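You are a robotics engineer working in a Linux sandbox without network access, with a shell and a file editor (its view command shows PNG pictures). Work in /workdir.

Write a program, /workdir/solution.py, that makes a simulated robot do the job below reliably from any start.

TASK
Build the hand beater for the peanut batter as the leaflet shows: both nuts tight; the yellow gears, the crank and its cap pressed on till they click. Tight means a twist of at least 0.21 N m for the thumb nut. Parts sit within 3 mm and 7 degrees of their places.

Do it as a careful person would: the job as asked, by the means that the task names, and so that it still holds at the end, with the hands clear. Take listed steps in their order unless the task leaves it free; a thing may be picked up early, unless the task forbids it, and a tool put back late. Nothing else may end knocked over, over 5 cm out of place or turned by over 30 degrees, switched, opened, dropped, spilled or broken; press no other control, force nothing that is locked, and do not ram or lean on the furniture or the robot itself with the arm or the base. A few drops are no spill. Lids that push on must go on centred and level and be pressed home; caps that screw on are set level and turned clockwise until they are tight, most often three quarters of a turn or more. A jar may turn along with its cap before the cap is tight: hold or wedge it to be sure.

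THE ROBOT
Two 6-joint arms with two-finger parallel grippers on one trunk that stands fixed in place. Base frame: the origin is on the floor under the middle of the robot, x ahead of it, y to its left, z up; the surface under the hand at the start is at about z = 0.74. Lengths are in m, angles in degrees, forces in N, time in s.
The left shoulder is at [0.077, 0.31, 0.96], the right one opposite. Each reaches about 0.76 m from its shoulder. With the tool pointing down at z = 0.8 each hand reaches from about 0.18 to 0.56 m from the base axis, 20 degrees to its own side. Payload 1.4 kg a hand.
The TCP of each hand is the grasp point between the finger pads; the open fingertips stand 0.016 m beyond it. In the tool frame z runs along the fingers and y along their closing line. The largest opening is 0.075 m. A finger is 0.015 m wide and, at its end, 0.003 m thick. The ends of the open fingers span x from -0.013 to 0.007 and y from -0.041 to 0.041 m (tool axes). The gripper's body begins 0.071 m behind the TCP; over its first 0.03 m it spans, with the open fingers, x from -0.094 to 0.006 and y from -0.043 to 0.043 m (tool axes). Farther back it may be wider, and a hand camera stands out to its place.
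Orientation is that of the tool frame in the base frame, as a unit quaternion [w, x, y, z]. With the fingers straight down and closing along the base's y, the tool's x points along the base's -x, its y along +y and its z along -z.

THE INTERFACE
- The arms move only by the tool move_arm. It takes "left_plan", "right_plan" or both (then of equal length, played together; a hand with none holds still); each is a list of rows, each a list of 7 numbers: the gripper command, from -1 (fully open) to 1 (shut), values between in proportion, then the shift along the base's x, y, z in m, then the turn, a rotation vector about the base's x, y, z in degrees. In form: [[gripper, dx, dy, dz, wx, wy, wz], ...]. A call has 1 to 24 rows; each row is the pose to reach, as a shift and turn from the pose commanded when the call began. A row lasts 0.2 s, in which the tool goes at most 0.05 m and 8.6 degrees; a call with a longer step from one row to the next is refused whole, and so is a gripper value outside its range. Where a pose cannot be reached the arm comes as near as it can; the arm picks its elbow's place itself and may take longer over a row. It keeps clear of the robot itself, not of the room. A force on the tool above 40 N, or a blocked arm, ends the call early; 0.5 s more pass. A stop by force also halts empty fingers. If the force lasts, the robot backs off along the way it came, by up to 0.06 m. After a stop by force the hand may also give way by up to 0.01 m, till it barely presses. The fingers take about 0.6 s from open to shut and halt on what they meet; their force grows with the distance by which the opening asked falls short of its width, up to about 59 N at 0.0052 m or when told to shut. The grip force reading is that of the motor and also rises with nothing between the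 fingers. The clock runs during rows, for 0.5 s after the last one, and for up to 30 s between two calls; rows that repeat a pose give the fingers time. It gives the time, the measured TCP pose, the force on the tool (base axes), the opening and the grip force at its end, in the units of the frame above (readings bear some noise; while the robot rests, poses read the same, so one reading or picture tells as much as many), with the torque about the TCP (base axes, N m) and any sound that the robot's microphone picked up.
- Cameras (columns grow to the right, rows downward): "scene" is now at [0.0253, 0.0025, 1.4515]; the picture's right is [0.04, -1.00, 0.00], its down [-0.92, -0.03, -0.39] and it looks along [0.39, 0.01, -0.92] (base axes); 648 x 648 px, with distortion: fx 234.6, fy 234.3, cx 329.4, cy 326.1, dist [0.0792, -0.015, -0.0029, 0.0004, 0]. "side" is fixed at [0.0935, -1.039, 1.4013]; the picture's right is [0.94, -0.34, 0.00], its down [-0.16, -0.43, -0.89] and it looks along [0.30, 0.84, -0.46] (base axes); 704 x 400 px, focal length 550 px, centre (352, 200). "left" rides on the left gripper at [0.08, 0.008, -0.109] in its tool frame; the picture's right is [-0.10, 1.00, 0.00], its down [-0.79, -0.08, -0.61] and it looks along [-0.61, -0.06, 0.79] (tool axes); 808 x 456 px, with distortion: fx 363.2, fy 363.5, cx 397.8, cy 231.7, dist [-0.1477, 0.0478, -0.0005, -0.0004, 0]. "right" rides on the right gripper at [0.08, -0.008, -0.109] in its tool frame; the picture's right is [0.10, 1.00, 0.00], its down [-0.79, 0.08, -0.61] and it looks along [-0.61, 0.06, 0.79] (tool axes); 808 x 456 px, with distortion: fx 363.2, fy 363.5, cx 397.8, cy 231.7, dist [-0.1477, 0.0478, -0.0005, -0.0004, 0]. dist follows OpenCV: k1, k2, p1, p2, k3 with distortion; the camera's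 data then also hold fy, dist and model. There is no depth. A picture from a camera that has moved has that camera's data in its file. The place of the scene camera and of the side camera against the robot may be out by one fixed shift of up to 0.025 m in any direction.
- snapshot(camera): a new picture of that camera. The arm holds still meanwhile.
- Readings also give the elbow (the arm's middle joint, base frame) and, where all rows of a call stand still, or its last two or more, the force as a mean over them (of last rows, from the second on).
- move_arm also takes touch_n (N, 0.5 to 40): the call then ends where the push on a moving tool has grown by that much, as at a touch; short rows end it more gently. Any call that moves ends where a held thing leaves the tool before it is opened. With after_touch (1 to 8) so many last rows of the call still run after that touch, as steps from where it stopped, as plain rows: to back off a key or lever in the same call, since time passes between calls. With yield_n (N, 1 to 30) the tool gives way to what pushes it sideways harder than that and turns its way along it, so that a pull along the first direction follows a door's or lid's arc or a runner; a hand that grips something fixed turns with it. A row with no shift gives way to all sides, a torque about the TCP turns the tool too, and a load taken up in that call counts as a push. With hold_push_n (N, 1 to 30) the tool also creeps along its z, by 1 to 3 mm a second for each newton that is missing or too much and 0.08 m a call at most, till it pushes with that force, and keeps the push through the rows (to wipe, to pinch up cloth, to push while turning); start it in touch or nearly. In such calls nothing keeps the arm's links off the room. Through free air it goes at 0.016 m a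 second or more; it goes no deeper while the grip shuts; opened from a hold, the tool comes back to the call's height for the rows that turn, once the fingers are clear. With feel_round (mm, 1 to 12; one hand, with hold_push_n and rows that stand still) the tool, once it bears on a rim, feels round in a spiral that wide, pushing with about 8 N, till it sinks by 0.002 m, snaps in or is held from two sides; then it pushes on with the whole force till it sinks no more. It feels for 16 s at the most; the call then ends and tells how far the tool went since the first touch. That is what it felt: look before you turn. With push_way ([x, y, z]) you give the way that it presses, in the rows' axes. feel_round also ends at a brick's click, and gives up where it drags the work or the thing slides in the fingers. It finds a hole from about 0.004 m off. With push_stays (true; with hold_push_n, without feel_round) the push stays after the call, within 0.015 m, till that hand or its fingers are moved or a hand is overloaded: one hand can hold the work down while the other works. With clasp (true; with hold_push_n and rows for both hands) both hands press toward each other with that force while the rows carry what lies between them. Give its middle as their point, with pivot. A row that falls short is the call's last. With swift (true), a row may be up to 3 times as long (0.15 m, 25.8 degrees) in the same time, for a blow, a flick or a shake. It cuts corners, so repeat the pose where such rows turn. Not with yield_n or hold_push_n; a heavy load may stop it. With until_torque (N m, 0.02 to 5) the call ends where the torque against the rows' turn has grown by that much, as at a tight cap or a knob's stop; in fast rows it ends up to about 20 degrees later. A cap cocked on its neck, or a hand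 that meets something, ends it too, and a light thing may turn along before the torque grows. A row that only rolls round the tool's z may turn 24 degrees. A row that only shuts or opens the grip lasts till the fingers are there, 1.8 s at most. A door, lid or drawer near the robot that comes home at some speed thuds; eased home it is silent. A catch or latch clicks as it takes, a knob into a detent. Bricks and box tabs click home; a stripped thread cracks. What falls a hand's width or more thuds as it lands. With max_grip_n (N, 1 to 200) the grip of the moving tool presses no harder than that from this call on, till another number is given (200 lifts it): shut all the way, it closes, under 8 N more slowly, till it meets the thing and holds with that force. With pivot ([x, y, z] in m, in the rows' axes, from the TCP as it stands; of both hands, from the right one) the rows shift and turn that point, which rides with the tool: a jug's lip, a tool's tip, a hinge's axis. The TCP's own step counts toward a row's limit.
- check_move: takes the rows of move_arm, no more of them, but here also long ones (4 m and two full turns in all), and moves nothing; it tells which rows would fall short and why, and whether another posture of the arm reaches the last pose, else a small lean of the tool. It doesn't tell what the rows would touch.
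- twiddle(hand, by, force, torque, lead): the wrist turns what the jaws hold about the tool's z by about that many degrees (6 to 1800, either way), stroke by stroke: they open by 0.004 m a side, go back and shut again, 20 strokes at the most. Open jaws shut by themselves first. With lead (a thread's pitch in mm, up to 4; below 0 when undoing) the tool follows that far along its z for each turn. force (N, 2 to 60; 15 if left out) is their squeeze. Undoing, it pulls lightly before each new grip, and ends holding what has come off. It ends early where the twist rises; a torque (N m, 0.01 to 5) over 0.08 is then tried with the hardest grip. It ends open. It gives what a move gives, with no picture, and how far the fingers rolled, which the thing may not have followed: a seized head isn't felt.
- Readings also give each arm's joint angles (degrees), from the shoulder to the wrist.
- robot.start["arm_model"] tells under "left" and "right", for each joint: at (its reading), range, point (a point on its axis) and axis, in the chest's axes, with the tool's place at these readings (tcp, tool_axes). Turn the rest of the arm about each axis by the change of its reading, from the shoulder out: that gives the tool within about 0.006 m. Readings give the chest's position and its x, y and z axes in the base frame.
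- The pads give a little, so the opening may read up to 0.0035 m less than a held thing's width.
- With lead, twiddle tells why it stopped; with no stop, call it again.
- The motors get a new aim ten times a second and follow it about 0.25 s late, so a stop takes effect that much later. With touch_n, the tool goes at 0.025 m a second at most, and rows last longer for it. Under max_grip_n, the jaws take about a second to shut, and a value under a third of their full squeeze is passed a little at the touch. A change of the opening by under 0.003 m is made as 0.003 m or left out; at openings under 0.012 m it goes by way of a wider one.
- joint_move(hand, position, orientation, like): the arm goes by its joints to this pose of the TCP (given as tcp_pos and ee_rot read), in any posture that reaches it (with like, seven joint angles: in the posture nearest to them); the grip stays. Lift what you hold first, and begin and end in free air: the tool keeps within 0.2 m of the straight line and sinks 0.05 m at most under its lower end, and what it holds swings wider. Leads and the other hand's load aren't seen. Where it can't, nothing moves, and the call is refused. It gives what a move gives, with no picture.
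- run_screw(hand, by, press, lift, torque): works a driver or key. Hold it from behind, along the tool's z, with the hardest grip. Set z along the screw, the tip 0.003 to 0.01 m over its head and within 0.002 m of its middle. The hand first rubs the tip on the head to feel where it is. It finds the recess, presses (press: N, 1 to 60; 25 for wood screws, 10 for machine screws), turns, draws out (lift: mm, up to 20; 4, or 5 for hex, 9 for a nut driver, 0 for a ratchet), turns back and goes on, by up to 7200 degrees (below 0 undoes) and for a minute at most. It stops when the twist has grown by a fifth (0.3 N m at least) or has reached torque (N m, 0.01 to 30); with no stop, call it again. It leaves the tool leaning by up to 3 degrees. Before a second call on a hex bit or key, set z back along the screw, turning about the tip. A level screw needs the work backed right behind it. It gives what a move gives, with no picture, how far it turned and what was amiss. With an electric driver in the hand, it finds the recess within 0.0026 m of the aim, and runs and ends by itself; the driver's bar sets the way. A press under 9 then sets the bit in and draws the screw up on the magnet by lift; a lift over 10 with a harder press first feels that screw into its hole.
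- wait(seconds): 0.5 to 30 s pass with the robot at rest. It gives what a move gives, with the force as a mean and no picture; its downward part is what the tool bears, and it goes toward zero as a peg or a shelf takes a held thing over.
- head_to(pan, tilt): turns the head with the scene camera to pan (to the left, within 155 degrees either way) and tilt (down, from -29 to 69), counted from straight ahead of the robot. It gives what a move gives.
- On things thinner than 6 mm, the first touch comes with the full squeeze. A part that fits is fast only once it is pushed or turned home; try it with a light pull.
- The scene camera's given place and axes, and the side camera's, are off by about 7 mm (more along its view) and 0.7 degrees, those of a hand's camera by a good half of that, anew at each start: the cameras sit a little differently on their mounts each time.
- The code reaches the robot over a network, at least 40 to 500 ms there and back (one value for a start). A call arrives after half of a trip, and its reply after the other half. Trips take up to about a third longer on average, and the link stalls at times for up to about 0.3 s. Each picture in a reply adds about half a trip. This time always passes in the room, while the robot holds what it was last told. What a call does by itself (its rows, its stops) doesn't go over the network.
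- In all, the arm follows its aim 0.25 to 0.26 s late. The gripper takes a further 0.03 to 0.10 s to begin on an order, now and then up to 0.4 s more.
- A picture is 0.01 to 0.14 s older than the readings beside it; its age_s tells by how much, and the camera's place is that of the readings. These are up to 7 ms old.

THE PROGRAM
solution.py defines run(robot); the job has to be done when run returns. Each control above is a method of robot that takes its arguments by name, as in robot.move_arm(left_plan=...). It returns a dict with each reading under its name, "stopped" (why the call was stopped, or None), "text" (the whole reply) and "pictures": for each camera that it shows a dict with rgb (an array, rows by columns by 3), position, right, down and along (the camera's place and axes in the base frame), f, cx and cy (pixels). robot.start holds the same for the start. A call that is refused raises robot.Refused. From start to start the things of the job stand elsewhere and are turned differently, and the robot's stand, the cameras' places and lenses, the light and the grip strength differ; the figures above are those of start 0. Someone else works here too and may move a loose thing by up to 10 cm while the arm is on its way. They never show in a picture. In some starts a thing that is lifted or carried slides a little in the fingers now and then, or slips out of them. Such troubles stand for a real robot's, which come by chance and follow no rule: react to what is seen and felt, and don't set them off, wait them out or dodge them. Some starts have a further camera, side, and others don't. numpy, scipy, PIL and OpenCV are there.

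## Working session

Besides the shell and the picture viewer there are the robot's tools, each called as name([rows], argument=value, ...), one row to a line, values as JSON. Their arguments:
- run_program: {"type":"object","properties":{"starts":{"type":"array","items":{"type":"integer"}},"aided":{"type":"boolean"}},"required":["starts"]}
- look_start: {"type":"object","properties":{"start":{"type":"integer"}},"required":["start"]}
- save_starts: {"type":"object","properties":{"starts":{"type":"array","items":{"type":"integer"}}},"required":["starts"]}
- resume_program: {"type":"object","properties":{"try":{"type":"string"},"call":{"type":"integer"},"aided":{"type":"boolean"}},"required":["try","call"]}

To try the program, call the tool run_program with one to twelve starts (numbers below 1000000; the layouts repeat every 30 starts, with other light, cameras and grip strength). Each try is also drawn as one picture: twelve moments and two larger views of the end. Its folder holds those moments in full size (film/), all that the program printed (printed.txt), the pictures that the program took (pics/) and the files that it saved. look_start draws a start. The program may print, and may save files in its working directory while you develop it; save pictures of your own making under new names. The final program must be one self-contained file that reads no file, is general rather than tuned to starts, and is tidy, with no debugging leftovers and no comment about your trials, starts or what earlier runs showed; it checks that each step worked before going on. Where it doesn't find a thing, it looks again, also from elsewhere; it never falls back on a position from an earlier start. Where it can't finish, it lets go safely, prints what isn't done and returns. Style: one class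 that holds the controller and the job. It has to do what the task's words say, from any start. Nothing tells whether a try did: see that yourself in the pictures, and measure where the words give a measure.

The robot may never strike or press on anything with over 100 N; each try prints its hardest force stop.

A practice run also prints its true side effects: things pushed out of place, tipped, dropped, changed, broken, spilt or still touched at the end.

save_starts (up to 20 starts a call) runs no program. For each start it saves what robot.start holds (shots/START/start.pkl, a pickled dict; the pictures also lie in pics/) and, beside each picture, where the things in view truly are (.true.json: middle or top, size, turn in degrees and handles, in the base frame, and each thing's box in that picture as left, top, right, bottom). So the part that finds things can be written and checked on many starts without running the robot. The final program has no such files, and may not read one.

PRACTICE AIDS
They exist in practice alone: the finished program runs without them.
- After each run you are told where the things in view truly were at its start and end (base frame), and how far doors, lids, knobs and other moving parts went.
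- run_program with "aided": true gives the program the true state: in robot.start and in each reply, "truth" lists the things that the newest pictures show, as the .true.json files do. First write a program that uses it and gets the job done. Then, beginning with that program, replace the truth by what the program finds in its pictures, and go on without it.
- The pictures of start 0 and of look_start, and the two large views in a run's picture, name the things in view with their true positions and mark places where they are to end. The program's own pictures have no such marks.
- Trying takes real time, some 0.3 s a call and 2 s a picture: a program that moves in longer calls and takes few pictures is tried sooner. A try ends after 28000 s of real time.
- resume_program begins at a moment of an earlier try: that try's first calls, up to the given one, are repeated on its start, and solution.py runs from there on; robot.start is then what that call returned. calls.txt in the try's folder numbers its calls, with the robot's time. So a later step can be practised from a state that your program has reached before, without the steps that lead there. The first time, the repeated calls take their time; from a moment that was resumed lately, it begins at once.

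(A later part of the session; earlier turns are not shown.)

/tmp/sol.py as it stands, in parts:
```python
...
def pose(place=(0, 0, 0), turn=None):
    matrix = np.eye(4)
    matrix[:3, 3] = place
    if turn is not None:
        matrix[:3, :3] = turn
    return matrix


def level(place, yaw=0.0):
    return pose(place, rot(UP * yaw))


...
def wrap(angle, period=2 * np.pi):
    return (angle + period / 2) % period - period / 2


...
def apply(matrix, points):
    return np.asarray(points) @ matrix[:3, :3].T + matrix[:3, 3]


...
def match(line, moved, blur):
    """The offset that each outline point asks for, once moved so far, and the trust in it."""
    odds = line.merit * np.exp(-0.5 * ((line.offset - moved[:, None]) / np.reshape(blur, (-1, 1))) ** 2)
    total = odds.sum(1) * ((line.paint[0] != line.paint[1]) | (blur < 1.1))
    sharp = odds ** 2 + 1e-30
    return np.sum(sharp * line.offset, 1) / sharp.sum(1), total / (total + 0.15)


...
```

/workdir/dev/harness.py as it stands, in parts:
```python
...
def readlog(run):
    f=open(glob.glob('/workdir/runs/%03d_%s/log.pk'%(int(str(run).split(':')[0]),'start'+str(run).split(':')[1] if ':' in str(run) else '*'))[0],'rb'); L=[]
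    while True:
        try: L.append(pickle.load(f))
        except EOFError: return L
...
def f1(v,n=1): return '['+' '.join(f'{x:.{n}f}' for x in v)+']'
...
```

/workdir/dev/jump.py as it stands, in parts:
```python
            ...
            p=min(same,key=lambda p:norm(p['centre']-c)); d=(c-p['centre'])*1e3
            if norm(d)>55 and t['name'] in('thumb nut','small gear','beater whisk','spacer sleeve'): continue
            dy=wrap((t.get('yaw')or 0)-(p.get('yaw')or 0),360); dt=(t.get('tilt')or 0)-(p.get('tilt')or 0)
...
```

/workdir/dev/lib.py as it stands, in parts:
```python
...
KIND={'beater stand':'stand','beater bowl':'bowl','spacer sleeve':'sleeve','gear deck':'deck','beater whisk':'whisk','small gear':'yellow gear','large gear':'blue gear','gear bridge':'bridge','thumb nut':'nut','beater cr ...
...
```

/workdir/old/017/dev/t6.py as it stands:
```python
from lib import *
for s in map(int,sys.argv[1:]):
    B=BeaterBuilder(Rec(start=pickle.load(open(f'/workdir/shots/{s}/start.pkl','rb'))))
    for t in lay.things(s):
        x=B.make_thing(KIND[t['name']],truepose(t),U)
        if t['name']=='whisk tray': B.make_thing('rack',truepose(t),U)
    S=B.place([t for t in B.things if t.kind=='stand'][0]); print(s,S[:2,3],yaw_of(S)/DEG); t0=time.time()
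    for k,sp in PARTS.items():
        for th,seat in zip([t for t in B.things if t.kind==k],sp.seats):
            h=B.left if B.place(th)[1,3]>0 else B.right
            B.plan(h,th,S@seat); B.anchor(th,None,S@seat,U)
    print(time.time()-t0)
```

```bash
cd /workdir/dev; cat t6.py; cat ../lay.py | head -30; sed -n '/plan bridge/,/CK 4/p' ../runs/019_start56/out.txt | cut -c1-150| sed "s/{'swift': False}//" | grep -v "fit left" | sed -n '13,62p'
```

```text
from lib import *
import io
out=sys.stdout
for s in map(int,sys.argv[1:]):
    sys.stdout=io.StringIO()
    B=BeaterBuilder(Rec(start=pickle.load(open(f'/workdir/shots/{s}/start.pkl','rb'))))
    for t in lay.things(s):
        th=[x for x in B.kit if x.kind==KIND[t['name']] and x not in B.things][0]; B.anchor(th,None,truepose(t),U); B.things.append(th); th.support=1
    S=B.place(B.stand); o=f'{s} {S[0,3]:.3f} {S[1,3]:.3f} {yaw_of(S)/DEG:.0f}'
    for k,sp in PARTS.items():
        for seat in sp.seats:
            th=B.find(k); h=B.nearer_hand(B.place(th))
            sl,a,b=B.plan(h,th,S@seat)
            e=[B.reading_at(h,grip_pose(sp,shifted(P,UP*u),h.side,hd,*sl))[1]/DEG for P,u,hd in((B.place(th),sp.lift,a),(S@seat,max(sp.lift,sp.entry+.008),b))]
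            if k in('bridge','deck') or min(e)<7 or sl[0]>.75: o+=f' | {k[:4]} L{sl[0]/DEG:.0f} R{sl[1]/DEG:.0f} h{a/DEG:.0f},{b/DEG:.0f} s{e[0]:.0f},{e[1]:.0f}'
            if k=='nut':
                hh=B.nearer_hand(S@seat); o+=' n%d'%sum(B.reading_at(hh,grip_pose(sp,shifted(S@seat,UP*.003),hh.side,hd,30*DEG))[1]>6*DEG for hd in bearing(hh,S@seat)+np.radians(np.arange(67.5,-68,-22.5)))
            B.anchor(th,B.stand,S@seat,U)
    print(o,file=out,flush=True)
import json,glob,pickle,numpy as np
def things(s):
    out=[]
    for f in glob.glob(f'/workdir/shots/{s}/pics/*.true.json'):
        for t in json.load(open(f))['things']:
            if not any(o['name']==t['name'] and np.allclose(o['centre'],t['centre']) for o in out): out.append(t)
    return out
if __name__=='__main__':
  for s in range(30):
    T=things(s); d=pickle.load(open(f'shots/{s}/start.pkl','rb'))
    print(s,len(T),d['left_tcp_pos'],d['right_tcp_pos'],d['head pan, tilt'],d['chest position'],list(d['pictures']))
    for t in sorted(T,key=lambda t:t['name']):
        if s in(1,2) or t['name'] in('beater stand','gear tray','beater bowl') or t['name'] not in [q['name'] for q in things(0)]: print('    ',t['name'],t['centre'],t['size'],t['yaw'],t['foot_top_z'])
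   #302 r 2r d[0.0 0.0 0.0 0.0 0.0 0.0] z777.4 F[-1 1 2] T[-0.11 0.01 -0.03] o27.9/50 lag[2.4 1.6 3.9 0.2 -0.7 -0.2]  
   #303 r 4r d[1.3 0.6 25.5 0.2 -0.4 -0.0] z790.7 F[-7 1 -1] T[0.07 0.01 0.02] o27.9/50 lag[-6.3 0.6 -8.3 -0.1 1.9 -0.1]  
   #304 fit right 0.54/0.52 sta68 bri52 blu56 yel37 yel52 dec59 bow66 sle43 whi34 whi58
  >304 held bridge [-0.1 1.3 -0.6 0.6 0.0 -0.4] true-est [-13.1 -6.8 -0.5] yaw -90.0/-90 tilt 1 z [21 59] 
   watch 0 0.33
   #305 l 7r d[-31.7 -72.0 43.2 -0.3 0.6 30.4] z1002.3 F[-0 2 -2] T[-0.02 -0.02 -0.01] o74.9/0 lag[-0.9 0.9 -1.1 -0.2 -0.1 -0.2]  
   #306 r 18r d[-10.3 259.4 131.8 0.4 -1.7 21.8] z936.1 F[6 2 2] T[-0.05 0.04 0.01] o27.9/50 lag[1.7 -2.2 5.2 -0.3 -0.6 -0.6]  
   #307 fit right 0.52/0.50 bri45 blu35 bow70
  >308 off bridge [2.7 -6.6 74.5 0.2 -1.7 -0.6] true-est [-10.9 -7.6 -0.1] yaw -69.0/-69 tilt 2 z [159 200] 
   #309 r 4r d[-0.6 4.1 -14.8 0.4 0.1 0.3] z911.6 F[-4 -2 -1] T[-0.05 0.00 -0.02] o27.9/50 lag[-0.6 -5.4 -5.1 -1.3 0.7 -0.7]  
   #310 r 2r d[-0.5 2.5 2.4 0.5 -0.2 0.2] z911.7 F[1 -0 -0] T[-0.04 0.01 0.01] o27.9/50 lag[-0.8 -6.1 -7.5 -1.6 0.9 -0.8]  
   #311 r 2r d[0.1 1.5 2.5 0.4 -0.2 0.1] z911.9 F[-14 -8 -4] T[0.00 -0.07 0.02] o27.9/50 lag[-1.3 -4.7 -9.7 -1.5 1.0 -0.6]  
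   #312 r 2r d[0.3 0.3 2.4 0.2 -0.2 0.0] z915.9 F[-2 -1 -1] T[-0.03 0.01 0.04] o27.9/50 lag[0.0 -5.0 -8.1 -1.6 0.9 -0.8]  
   #313 fit right 0.52/0.53 bri46 blu16 yel65 dec66 bow64
  >314 off bridge [2.1 0.2 58.5 0.8 -1.3 -0.1] true-est [-11.4 -7.0 -0.1] yaw -68.0/-68 tilt 2 z [144 183] 
   #315 r 3r d[-0.6 0.0 -3.2 -1.0 1.3 0.0] z917.6 F[7 2 2] T[-0.04 0.05 0.02] o27.9/49 lag[1.0 -4.0 -3.2 -0.9 0.3 -0.7]  
   #316 r 2r d[-0.8 -0.1 -1.5 -0.2 0.2 0.0] z909.1 F[15 6 0] T[-0.07 0.11 0.00] o27.9/50 lag[-0.5 -4.1 -10.1 -1.5 1.1 -0.7]  
   #317 r 2r d[0.2 -0.1 1.9 0.1 -0.2 0.0] z908.8 F[0 -0 -1] T[0.00 -0.02 0.02] o27.9/50 lag[-0.2 -4.5 -12.3 -1.6 1.4 -0.8]  
   #318 r 2r d[0.5 -0.6 2.0 0.1 -0.2 -0.1] z910.8 F[-10 -4 -5] T[0.00 -0.03 -0.04] o27.9/50 lag[-2.9 -5.4 -12.3 -1.7 1.5 -0.7]  
   #319 r 2r d[1.1 0.4 1.2 0.1 -0.2 -0.0] z915.3 F[4 2 0] T[-0.03 0.02 0.03] o27.9/50 lag[0.0 -3.8 -9.0 -1.5 1.1 -0.7]  
   #320 r 2r d[-0.5 -0.5 -0.6 -0.0 0.1 -0.0] z912.0 F[-0 -1 -1] T[-0.04 0.01 -0.03] o27.9/50 lag[-1.9 -4.7 -11.6 -1.5 1.3 -0.7]  
   #321 r 2r d[0.6 -0.2 0.7 0.0 -0.1 -0.0] z916.0 F[3 2 1] T[-0.08 0.06 -0.03] o27.9/50 lag[-0.6 -3.6 -8.3 -1.4 1.0 -0.5]  
   #322 r 11r d[-4.6 -6.5 -24.5 -2.4 2.0 -0.6] z896.2 F[1 2 -2] T[0.03 0.00 -0.09] o27.9/50 lag[3.1 0.8 -3.6 0.2 -0.4 -0.3]  
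  >322 entry bridge [-0.4 -1.5 38.3 -0.7 0.4 -0.2] 
   #323 r 13r d[1.1 2.2 -43.5 1.0 -0.8 0.2] z861.9 F[1 0 2] T[-0.13 0.01 -0.04] o27.9/50 lag[1.0 -0.6 5.5 0.2 -0.4 -0.3]  
  >323 down bridge [-1.1 -0.4 4.4 0.2 -0.3 -0.1] 
   #324 r 18r d[-2.3 -2.8 -3.2 -1.0 0.8 -0.2] z861.6 F[-3 -2 0] T[0.02 0.01 0.01] o27.9/50 lag[2.7 2.1 8.5 1.0 -0.9 -0.1]  
  >324 stirred bridge [-1.6 -0.8 4.0 0.1 -0.1 -0.1] 
   #325 r 8r d[2.1 3.0 3.2 1.0 -0.8 0.2] z861.8 F[1 1 2] T[-0.05 -0.01 -0.07] o27.9/50 lag[0.7 0.3 5.5 0.4 -0.1 -0.2]  
  >325 down bridge [-1.7 0.5 4.3 0.5 -0.1 0.1] 
   #326 r 15r d[3.1 3.8 72.0 1.4 -1.2 0.3] z918.7 F[3 2 -1] T[-0.03 -0.01 0.03] o27.9/50 lag[-1.2 -3.2 -9.6 -1.4 1.1 -0.6]  
   #327 fit right 0.52/0.52 bri46 blu46 dec42 bow69
  >328 off bridge [-2.0 -0.8 60.1 0.2 0.4 0.0] true-est [-11.1 -8.4 -0.7] yaw -68.0/-68 tilt 0 z [146 185] 
   #329 r 2r d[2.0 1.6 -3.5 -0.0 -0.4 0.0] z916.6 F[12 6 0] T[-0.02 0.16 0.06] o27.9/50 lag[-2.4 -4.0 -8.1 -1.6 1.5 -0.6]  
   #330 r 11r d[-4.5 -5.3 -24.3 -2.4 1.8 -0.4] z900.3 F[-2 -1 -1] T[-0.01 -0.01 -0.06] o27.9/50 lag[1.5 -0.9 -0.1 0.1 -0.2 -0.3]  
  >330 entry bridge [-1.3 -3.0 41.3 -0.7 0.5 -0.2] 
   #331 r 13r d[0.9 2.0 -43.6 1.0 -0.8 0.2] z862.1 F[-3 -2 0] T[-0.02 0.02 0.05] o27.9/50 lag[-0.5 -1.5 5.3 -0.3 0.2 -0.3]  
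  >331 down bridge [-1.8 -1.5 3.6 -0.2 0.1 -0.1] 
   #332 r 18r d[-2.8 -2.9 -4.3 -1.0 0.8 -0.2] z862.3 F[12 5 1] T[-0.06 0.18 -0.02] o27.9/50 lag[2.5 0.6 9.9 0.8 -0.7 -0.3]  
  >332 stirred bridge [-2.0 -1.4 3.9 -0.0 -0.1 -0.1] 
   #333 r 8r d[2.8 2.0 4.0 1.0 -0.8 0.1] z861.9 F[3 0 2] T[-0.10 0.03 0.10] o27.9/50 lag[-0.7 -1.1 5.5 0.2 0.3 -0.4]  
  >333 down bridge [-2.9 -0.5 3.6 0.2 0.2 -0.0] 
   #334 r 15r d[3.5 3.3 72.0 1.4 -1.2 0.3] z915.5 F[5 1 -2] T[0.02 0.01 0.00] o27.9/50 lag[-1.9 -3.0 -13.0 -1.5 1.4 -0.6]  
   #335 fit right 0.52/0.52 bri47 blu44 dec47 bow66
  >336 off bridge [-0.2 0.3 57.1 0.3 0.2 -0.1] true-est [-10.9 -7.5 -0.8] yaw -69.0/-68 tilt 1 z [143 182] 
   #337 r 2r d[-0.1 1.0 -4.7 -0.2 -0.2 0.1] z912.0 F[1 -0 -2] T[-0.02 0.03 0.02] o27.9/50 lag[-2.6 -3.9 -11.7 -1.4 1.3 -0.6]  
   #338 r 11r d[-4.5 -5.5 -22.6 -2.4 1.9 -0.4] z899.5 F[-0 1 -1] T[-0.02 0.04 0.05] o27.9/50 lag[0.9 -0.8 -1.6 -0.1 -0.3 -0.3]  
  >338 entry bridge [-1.5 -3.4 40.6 -1.0 0.4 -0.3] 
   #339 r 13r d[1.0 2.3 -43.4 1.0 -0.8 0.2] z862.2 F[5 2 2] T[-0.19 0.00 -0.08] o27.9/50 lag[-0.4 -1.9 4.6 -0.3 0.1 -0.5]  
  >339 down bridge [-1.5 -1.8 3.8 -0.2 -0.0 -0.2] 
```

```bash
cd /workdir/dev; ls ../runs | grep -E "^01[4-7]" | tr '\n' ' '; cat > hop.py <<'EOF'
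from harness import *
for run in sys.argv[1:]:
    L=readlog(run); prev={}; o=[]; first={}
    for i,(n,kw,r) in enumerate(L):
        if 'left_tcp_pos' in r: R=r
        T=r.get('truth') or []
        S=[t for t in T if 'stand' in t['name']]
        if not S: continue
        S=S[0]; P=inv(level(S['centre'],S['yaw']*DEG))
        for t in T:
            c=apply(P,t['centre'])*1e3
            if t['name']!='beater whisk' or norm(c[:2])>60 or c[2]>10: continue
            k='near' if c[0]>0 else 'far'
            geared=any(u['name']=='small gear' and norm(np.subtract(u['centre'],t['centre'])[:2])<.01 for u in T)
            near=min(norm((apply(pose(R[h+'_tcp_pos'],Rotation.from_quat(np.roll(R[h+'_ee_rot'],-1)).as_matrix()),PAD)-t['centre'])[:2]) for h in('left','right'))
            b=[u for u in T if 'bowl' in u['name']]; d=[u for u in T if 'deck' in u['name']]
            if near>.025 and k not in first and b and d: first[k]=f"{k} w-deck{f1(c[:2]-apply(P,d[0]['centre'])[:2]*1e3)} w-bowl{f1(c[:1]-apply(P,b[0]['centre'])[:1]*1e3)} yaw{t['yaw']-S['yaw']:.0f}"
            if k in prev and near>.025 and abs(wrap(t['yaw']-prev[k],360))>=3: o.append(f"#{i} {k}{'+g'*geared} {t['yaw']-prev[k]:.0f}/{t['tilt']}")
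            prev[k]=t['yaw']
    print(run,*first.values(),'|',*o[:6],flush=True)
EOF
python hop.py $(ls ../runs | grep -E "^01[79]" | sed 's/^0//;s/_start/:/')
```

```text
014_start0 015_start0 016_start0 017_start1 017_start12 017_start17 017_start2 017_start23 017_start26 017_start6 017_start9 17:1 near w-deck[38.0 -1.3] w-bowl[40.2] yaw-33 far w-deck[-36.0 1.1] w-bowl[-35.9] yaw-33 | #166 near 21/1
17:12 near w-deck[37.1 -0.4] w-bowl[39.0] yaw-20 far w-deck[-37.0 -0.6] w-bowl[-35.2] yaw-22 | #204 near 3/31
17:17 near w-deck[37.1 -0.6] w-bowl[38.6] yaw-46 far w-deck[-38.6 -1.0] w-bowl[-35.9] yaw-31 | #170 near 12/1
17:2 near w-deck[37.1 0.2] w-bowl[39.0] yaw-23 far w-deck[-38.1 -0.3] w-bowl[-36.2] yaw-24 |
17:23 |
17:26 near w-deck[37.3 -0.4] w-bowl[39.9] yaw-46 far w-deck[-37.7 -0.5] w-bowl[-35.1] yaw-46 | #299 far+g 3/11 #301 far+g -13/0 #705 near+g -4/0 #705 far+g -4/0 #750 near+g 16/0 #750 far+g 15/0
17:6 near w-deck[37.2 0.1] w-bowl[40.4] yaw-37 far w-deck[-37.3 -1.1] w-bowl[-34.1] yaw-37 |
17:9 near w-deck[36.5 0.3] w-bowl[37.5] yaw-39 far w-deck[-36.5 -0.3] w-bowl[-36.5] yaw-9 | #172 near 3/0 #200 near 74/11
19:39 near w-deck[38.5 -0.0] w-bowl[41.4] yaw-38 far w-deck[-36.5 -0.3] w-bowl[-33.5] yaw-7 |
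19:40 near w-deck[37.0 0.0] w-bowl[37.0] yaw-30 far w-deck[-38.0 1.0] w-bowl[-38.0] yaw-34 | #172 near -3/0 #201 near -6/0
19:42 near w-deck[37.2 -1.4] w-bowl[38.3] yaw-20 far w-deck[-38.1 0.3] w-bowl[-37.0] yaw-21 |
19:47 near w-deck[36.1 -0.4] w-bowl[35.9] yaw-46 far w-deck[-37.1 0.6] w-bowl[-37.4] yaw-31 | #589 far+g 5/0
19:53 near w-deck[37.3 1.6] w-bowl[36.4] yaw-13 far w-deck[-36.7 -0.4] w-bowl[-35.7] yaw-12 | #197 near 68/31
19:56 near w-deck[36.8 0.9] w-bowl[36.0] yaw-46 far w-deck[-37.3 0.4] w-bowl[-38.1] yaw-47 | #198 near 3/0 #289 far+g -7/0
```

```bash
cd /workdir/dev; ls ../runs/019_start39; cat > fin.py <<'EOF'
from harness import *
Z={'bowl':782,'sleeve':785,'deck':831,'whisk':805,'yellow gear':846,'blue gear':856.5,'bridge':845,'nut':871,'crank':894,'cap':900}
def final(T):
    S=[t for t in T if 'stand' in t['name']][0]; P=inv(level([*S['centre'][:2],0],S['yaw']*DEG)); o=[]
    for t in T:
        k=KIND.get(t['name'])
        if k not in Z: continue
        c=apply(P,np.array(t['centre'])-(k=='crank')*rot(UP*t['yaw']*DEG)@[.0235,0,0])*1e3
        d=min((c-[s[0,3]*1e3,0,Z[k]] for s in PARTS[k].seats),key=norm)
        if norm(d)>1.9 or t.get('tilt',0)>2 or k=='bowl': o.append(f"{k}{f1(d)}/{t.get('tilt','')}")
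    return o
if __name__=='__main__':
  for run in sys.argv[1:]:
    L=readlog(run); print(run,*final([r['truth'] for n,k,r in L if r.get('truth')][-1]),flush=True)
EOF
python fin.py $(ls ../runs | grep -E "^01[79]" | sed 's/^0//;s/_start/:/') 2>&1 | cut -c1-200; sed -n '/plan bowl/,/CK 13/p' ../runs/019_start39/out.txt | cut -c1-150| sed "s/{'swift': False}//" | tail -17
```

```text
calls.txt
film
film.png
log.pk
o
out.txt
pics
printed.txt
solution.py
17:1 bowl[-1.1 -1.9 0.0]/0 cap[2.0 -0.1 0.0]/1
17:12 bowl[-1.9 -1.1 0.0]/0 whisk[-3.7 -10.7 8.0]/28 whisk[-5.1 7.0 10.0]/3 blue gear[222.5 -13.5 -78.5]/0 bridge[282.6 58.9 -78.0]/0 yellow gear[-3.0 5.2 10.0]/3 nut[277.4 -79.3 -116.0]/0 yellow gear
17:17 bowl[-1.5 -1.7 0.0]/0 bridge[1.9 -4.6 42.0]/8 nut[205.8 -200.8 -116.0]/0 nut[263.7 -216.3 -116.0]/0 crank[261.2 -116.6 -127.0]/0 cap[363.1 -143.9 -145.0]/0
17:2 bowl[-0.8 -2.1 0.0]/0
17:23 bowl[-0.3 -2.2 0.0]/0 deck[-1.3 0.6 38.0]/8 whisk[-244.4 26.2 -10.0]/0 whisk[-182.3 45.3 -10.0]/0 blue gear[202.3 27.9 -78.5]/0 bridge[243.1 112.6 -78.0]/0 yellow gear[178.5 -46.5 -88.0]/0 nut[2
17:26 bowl[-1.3 -0.6 0.0]/0 bridge[2.7 -129.6 -86.0]/180 cap[2.2 0.2 1.0]/1
17:6 bowl[-2.1 -0.8 0.0]/0 whisk[1.6 -1.1 0.0]/0 yellow gear[1.6 -1.1 0.0]/0 cap[2.0 -0.2 1.0]/1
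17:9 bowl[-0.2 -1.0 0.0]/0 whisk[-2.6 9.7 7.0]/24 blue gear[203.8 -74.8 -78.5]/0 bridge[278.6 -17.8 -78.0]/0 nut[240.5 -169.2 -116.0]/0 yellow gear[213.5 -160.2 -64.0]/0 nut[299.7 -178.6 -116.0]/0 cra
19:39 bowl[-3.0 0.5 0.0]/0 crank[2.0 0.6 0.0]/1 cap[2.1 0.7 1.0]/1
19:40 bowl[1.0 0.0 0.0]/0
19:42 bowl[-0.1 2.0 0.0]/0 cap[2.0 0.1 1.0]/1
19:47 bowl[0.2 1.0 0.0]/0
19:53 bowl[-9.9 30.4 5.0]/1 whisk[-11.9 -1.1 8.0]/27 whisk[-1.1 2.2 0.0]/0 blue gear[202.0 28.8 -78.5]/0 bridge[242.8 113.6 -78.0]/0 yellow gear[178.1 -45.6 -88.0]/0 nut[268.8 -2.3 -116.0]/0 yellow ge
19:56 bowl[2.0 2.4 0.0]/0
   #27 l 2r d[1.1 -0.4 -0.5 -0.0 -0.1 0.0] z824.5 F[-1 2 -0] T[-0.11 0.08 0.02] o4.2/52 lag[-5.5 1.0 -2.7 0.2 1.4 0.2]  
   #28 l 2r d[1.2 -0.2 0.4 -0.1 -0.2 -0.0] z822.4 F[3 -2 -2] T[-0.03 0.09 0.03] o4.2/52 lag[-4.1 0.1 -5.3 -0.1 1.4 0.1]  
   #29 l 2r d[1.0 1.4 1.3 0.0 -0.2 0.2] z820.7 F[0 -0 -2] T[-0.07 0.05 0.00] o4.2/52 lag[-5.1 0.1 -8.2 0.1 1.4 0.0]  
   #30 l 2r d[0.7 0.4 2.0 -0.0 -0.1 0.1] z820.7 F[-1 0 -3] T[-0.09 0.03 0.00] o4.2/52 lag[-6.2 0.4 -10.2 0.3 1.7 -0.1]  
   #31 l 2r d[0.9 0.2 2.0 -0.1 -0.2 0.1] z823.4 F[1 -1 -2] T[-0.08 0.02 0.01] o4.2/52 lag[-5.2 0.7 -9.4 0.4 1.6 -0.1]  
   #32 fit left 0.60/0.61 sta45 bow69
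   #33 fit right 0.65/0.65 sta62 bow67
  >33 off bowl [1.1 0.3 11.5 0.1 0.4 -0.2] true-est [-19.7 -1.4 0.1] yaw -119.0/-121 tilt 0 z [23 85] 
   #34 l 2r d[-1.1 -0.6 -2.5 0.1 -0.2 0.0] z821.3 F[3 -2 -1] T[-0.06 0.07 -0.03] o4.2/52 lag[-5.3 0.5 -9.1 0.4 1.5 -0.2]  
   #35 l 2r d[-1.1 -1.5 0.4 -0.1 0.0 -0.1] z821.2 F[-0 0 -1] T[-0.04 0.03 -0.05] o4.2/52 lag[-4.6 1.6 -9.6 0.6 1.5 -0.1]  
   #36 l 7r d[-5.0 2.7 -18.7 0.6 1.2 -0.0] z811.1 F[-2 3 2] T[0.04 0.14 -0.07] o4.2/52 lag[-2.4 0.3 -1.0 -0.1 0.5 -0.0]  
  >36 down bowl [-2.3 2.7 -0.0 0.2 0.2 0.0] 
   #37 l 9r d[2.8 -0.5 47.9 -0.6 -1.0 0.0] z853.5 F[-0 1 -1] T[-0.06 0.04 0.00] o14.1/0 lag[-1.7 1.0 -6.4 0.3 0.7 0.1]  
   #38 fit left 0.62/0.62 sta62 bow74
   #39 fit right 0.64/0.64 sta61 bow61
  >39 free 0.74 bowl [-1.0 2.2 -0.1 -0.1 0.2 -0.7] true-est [-19.5 -1.4 -0.4] yaw -119.0/-122 tilt 0 z [12 72] 
== CK 13 call 40 clock 108.7 pics 16
```

```bash
cd /workdir/dev; cat > bw.py <<'EOF'
from harness import *
import re
for run in sys.argv[2:]:
    L=readlog(run); k=sys.argv[1]; o=[]
    for l in open(glob.glob('/workdir/runs/%03d_start%s/out.txt'%(int(run.split(':')[0]),run.split(':')[1]))[0]):
        m=re.match(r'  >(\d+) (off|down|free \S+) %s \[(.*?)\]'%k,l)
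        if m:
            T=L[int(m[1])][2]['truth']; S=[t for t in T if 'stand' in t['name']][0]; P=level(S['centre'],S['yaw']*DEG)
            d=min(((t['centre']-(P@s)[:3,3])[:2]*1e3 for t in T if KIND.get(t['name'])==k for s in PARTS[k].seats),key=norm,default=[9,9]) if len(PARTS[k].seats)==1 else [0,0]
            o.append(f"{m[2][:4]} e{f1(np.array(m[3].split(),float)[:3])} t{f1(d,0)}")
    print(run,*o[-3:])
EOF
python bw.py bowl $(ls ../runs | grep -E "^01[79]" | sed 's/^0//;s/_start/:/');python bw.py cap 17:1 17:6 19:39 19:40 19:42 19:47 19:56
```

```text
17:1 off e[0.3 0.8 19.1] t[1 0] off e[-0.5 1.5 15.9] t[0 1] down e[-3.4 1.7 0.0] t[-3 1]
17:12 off e[-2.0 3.4 14.6] t[0 4] off e[-0.8 -0.1 14.3] t[1 0] down e[-4.5 2.6 -1.1] t[-3 2]
17:17 off e[-2.4 2.3 15.9] t[-1 2] off e[-0.2 1.4 15.8] t[1 1] down e[-3.8 1.2 -0.4] t[-2 1]
17:2 off e[-2.5 5.1 14.9] t[-2 4] off e[0.3 0.4 14.3] t[1 0] down e[-3.0 2.6 -0.4] t[-2 2]
17:23 off e[-2.5 4.7 14.6] t[-2 4] off e[0.1 -0.3 13.4] t[0 0] down e[-3.1 1.6 -0.2] t[-3 1]
17:26 off e[1.7 4.9 21.0] t[3 5] off e[-0.1 1.1 13.1] t[0 1] down e[-3.8 2.9 -0.3] t[-3 2]
17:6 off e[-0.8 4.6 17.3] t[0 5] off e[0.4 -0.6 15.5] t[1 0] down e[-3.7 2.4 0.0] t[-3 3]
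17:9 off e[-2.2 2.1 16.4] t[-2 2] off e[-1.1 -0.2 15.6] t[-1 -1] down e[-1.9 0.9 -1.1] t[-1 0]
19:39 off e[1.1 0.3 11.5] t[2 0] down e[-2.3 2.7 -0.0] t[-1 3] free e[-1.0 2.2 -0.1] t[0 2]
19:40 off e[0.9 0.3 12.5] t[1 1] down e[0.2 -0.4 0.1] t[0 -1] free e[0.1 -1.2 -0.3] t[0 0]
19:42 off e[1.0 0.3 12.3] t[2 0] down e[1.2 -0.4 -0.3] t[2 0] free e[2.2 -0.5 -1.0] t[2 0]
19:47 off e[0.3 1.4 14.2] t[1 1] down e[-0.2 0.6 -0.9] t[1 -1] free e[-0.0 -0.3 -0.4] t[1 0]
19:53 off e[0.9 0.5 12.7] t[1 0] down e[-0.1 0.7 -1.0] t[0 0] free e[-0.8 -0.1 -0.1] t[0 0]
19:56 off e[1.5 0.7 12.7] t[2 0] down e[1.5 -0.8 0.2] t[2 -1] free e[2.3 -0.7 -0.6] t[2 -1]
17:1 off e[-1.3 -3.6 22.0] t[-1 -4] off e[-0.0 -0.7 11.9] t[1 -1] down e[-1.2 0.0 0.7] t[0 0]
17:6 off e[-1.6 -3.1 16.7] t[-1 -3] off e[1.0 0.1 14.9] t[1 0] down e[-1.4 -0.6 1.1] t[-1 0]
19:39 off e[-1.6 0.2 13.2] t[-1 1] down e[-0.7 -0.4 0.5] t[0 0] free e[0.1 -2.0 0.4] t[1 -2]
19:40 off e[0.6 -0.5 14.2] t[0 0] down e[-0.6 -0.9 1.2] t[-1 0] free e[-0.1 -0.6 0.2] t[-1 0]
19:42 off e[0.1 -0.8 15.8] t[0 -1] down e[-0.6 -0.5 0.6] t[0 0] free e[-0.8 -1.7 0.5] t[0 -2]
19:47 off e[0.2 -0.6 14.0] t[1 0] down e[-1.4 -0.5 2.1] t[-1 0] free e[0.3 -0.6 0.2] t[1 0]
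19:56 off e[0.2 -0.8 17.3] t[1 0] down e[-0.8 -0.0 1.3] t[0 1] free e[0.0 -1.0 0.6] t[1 -1]
```

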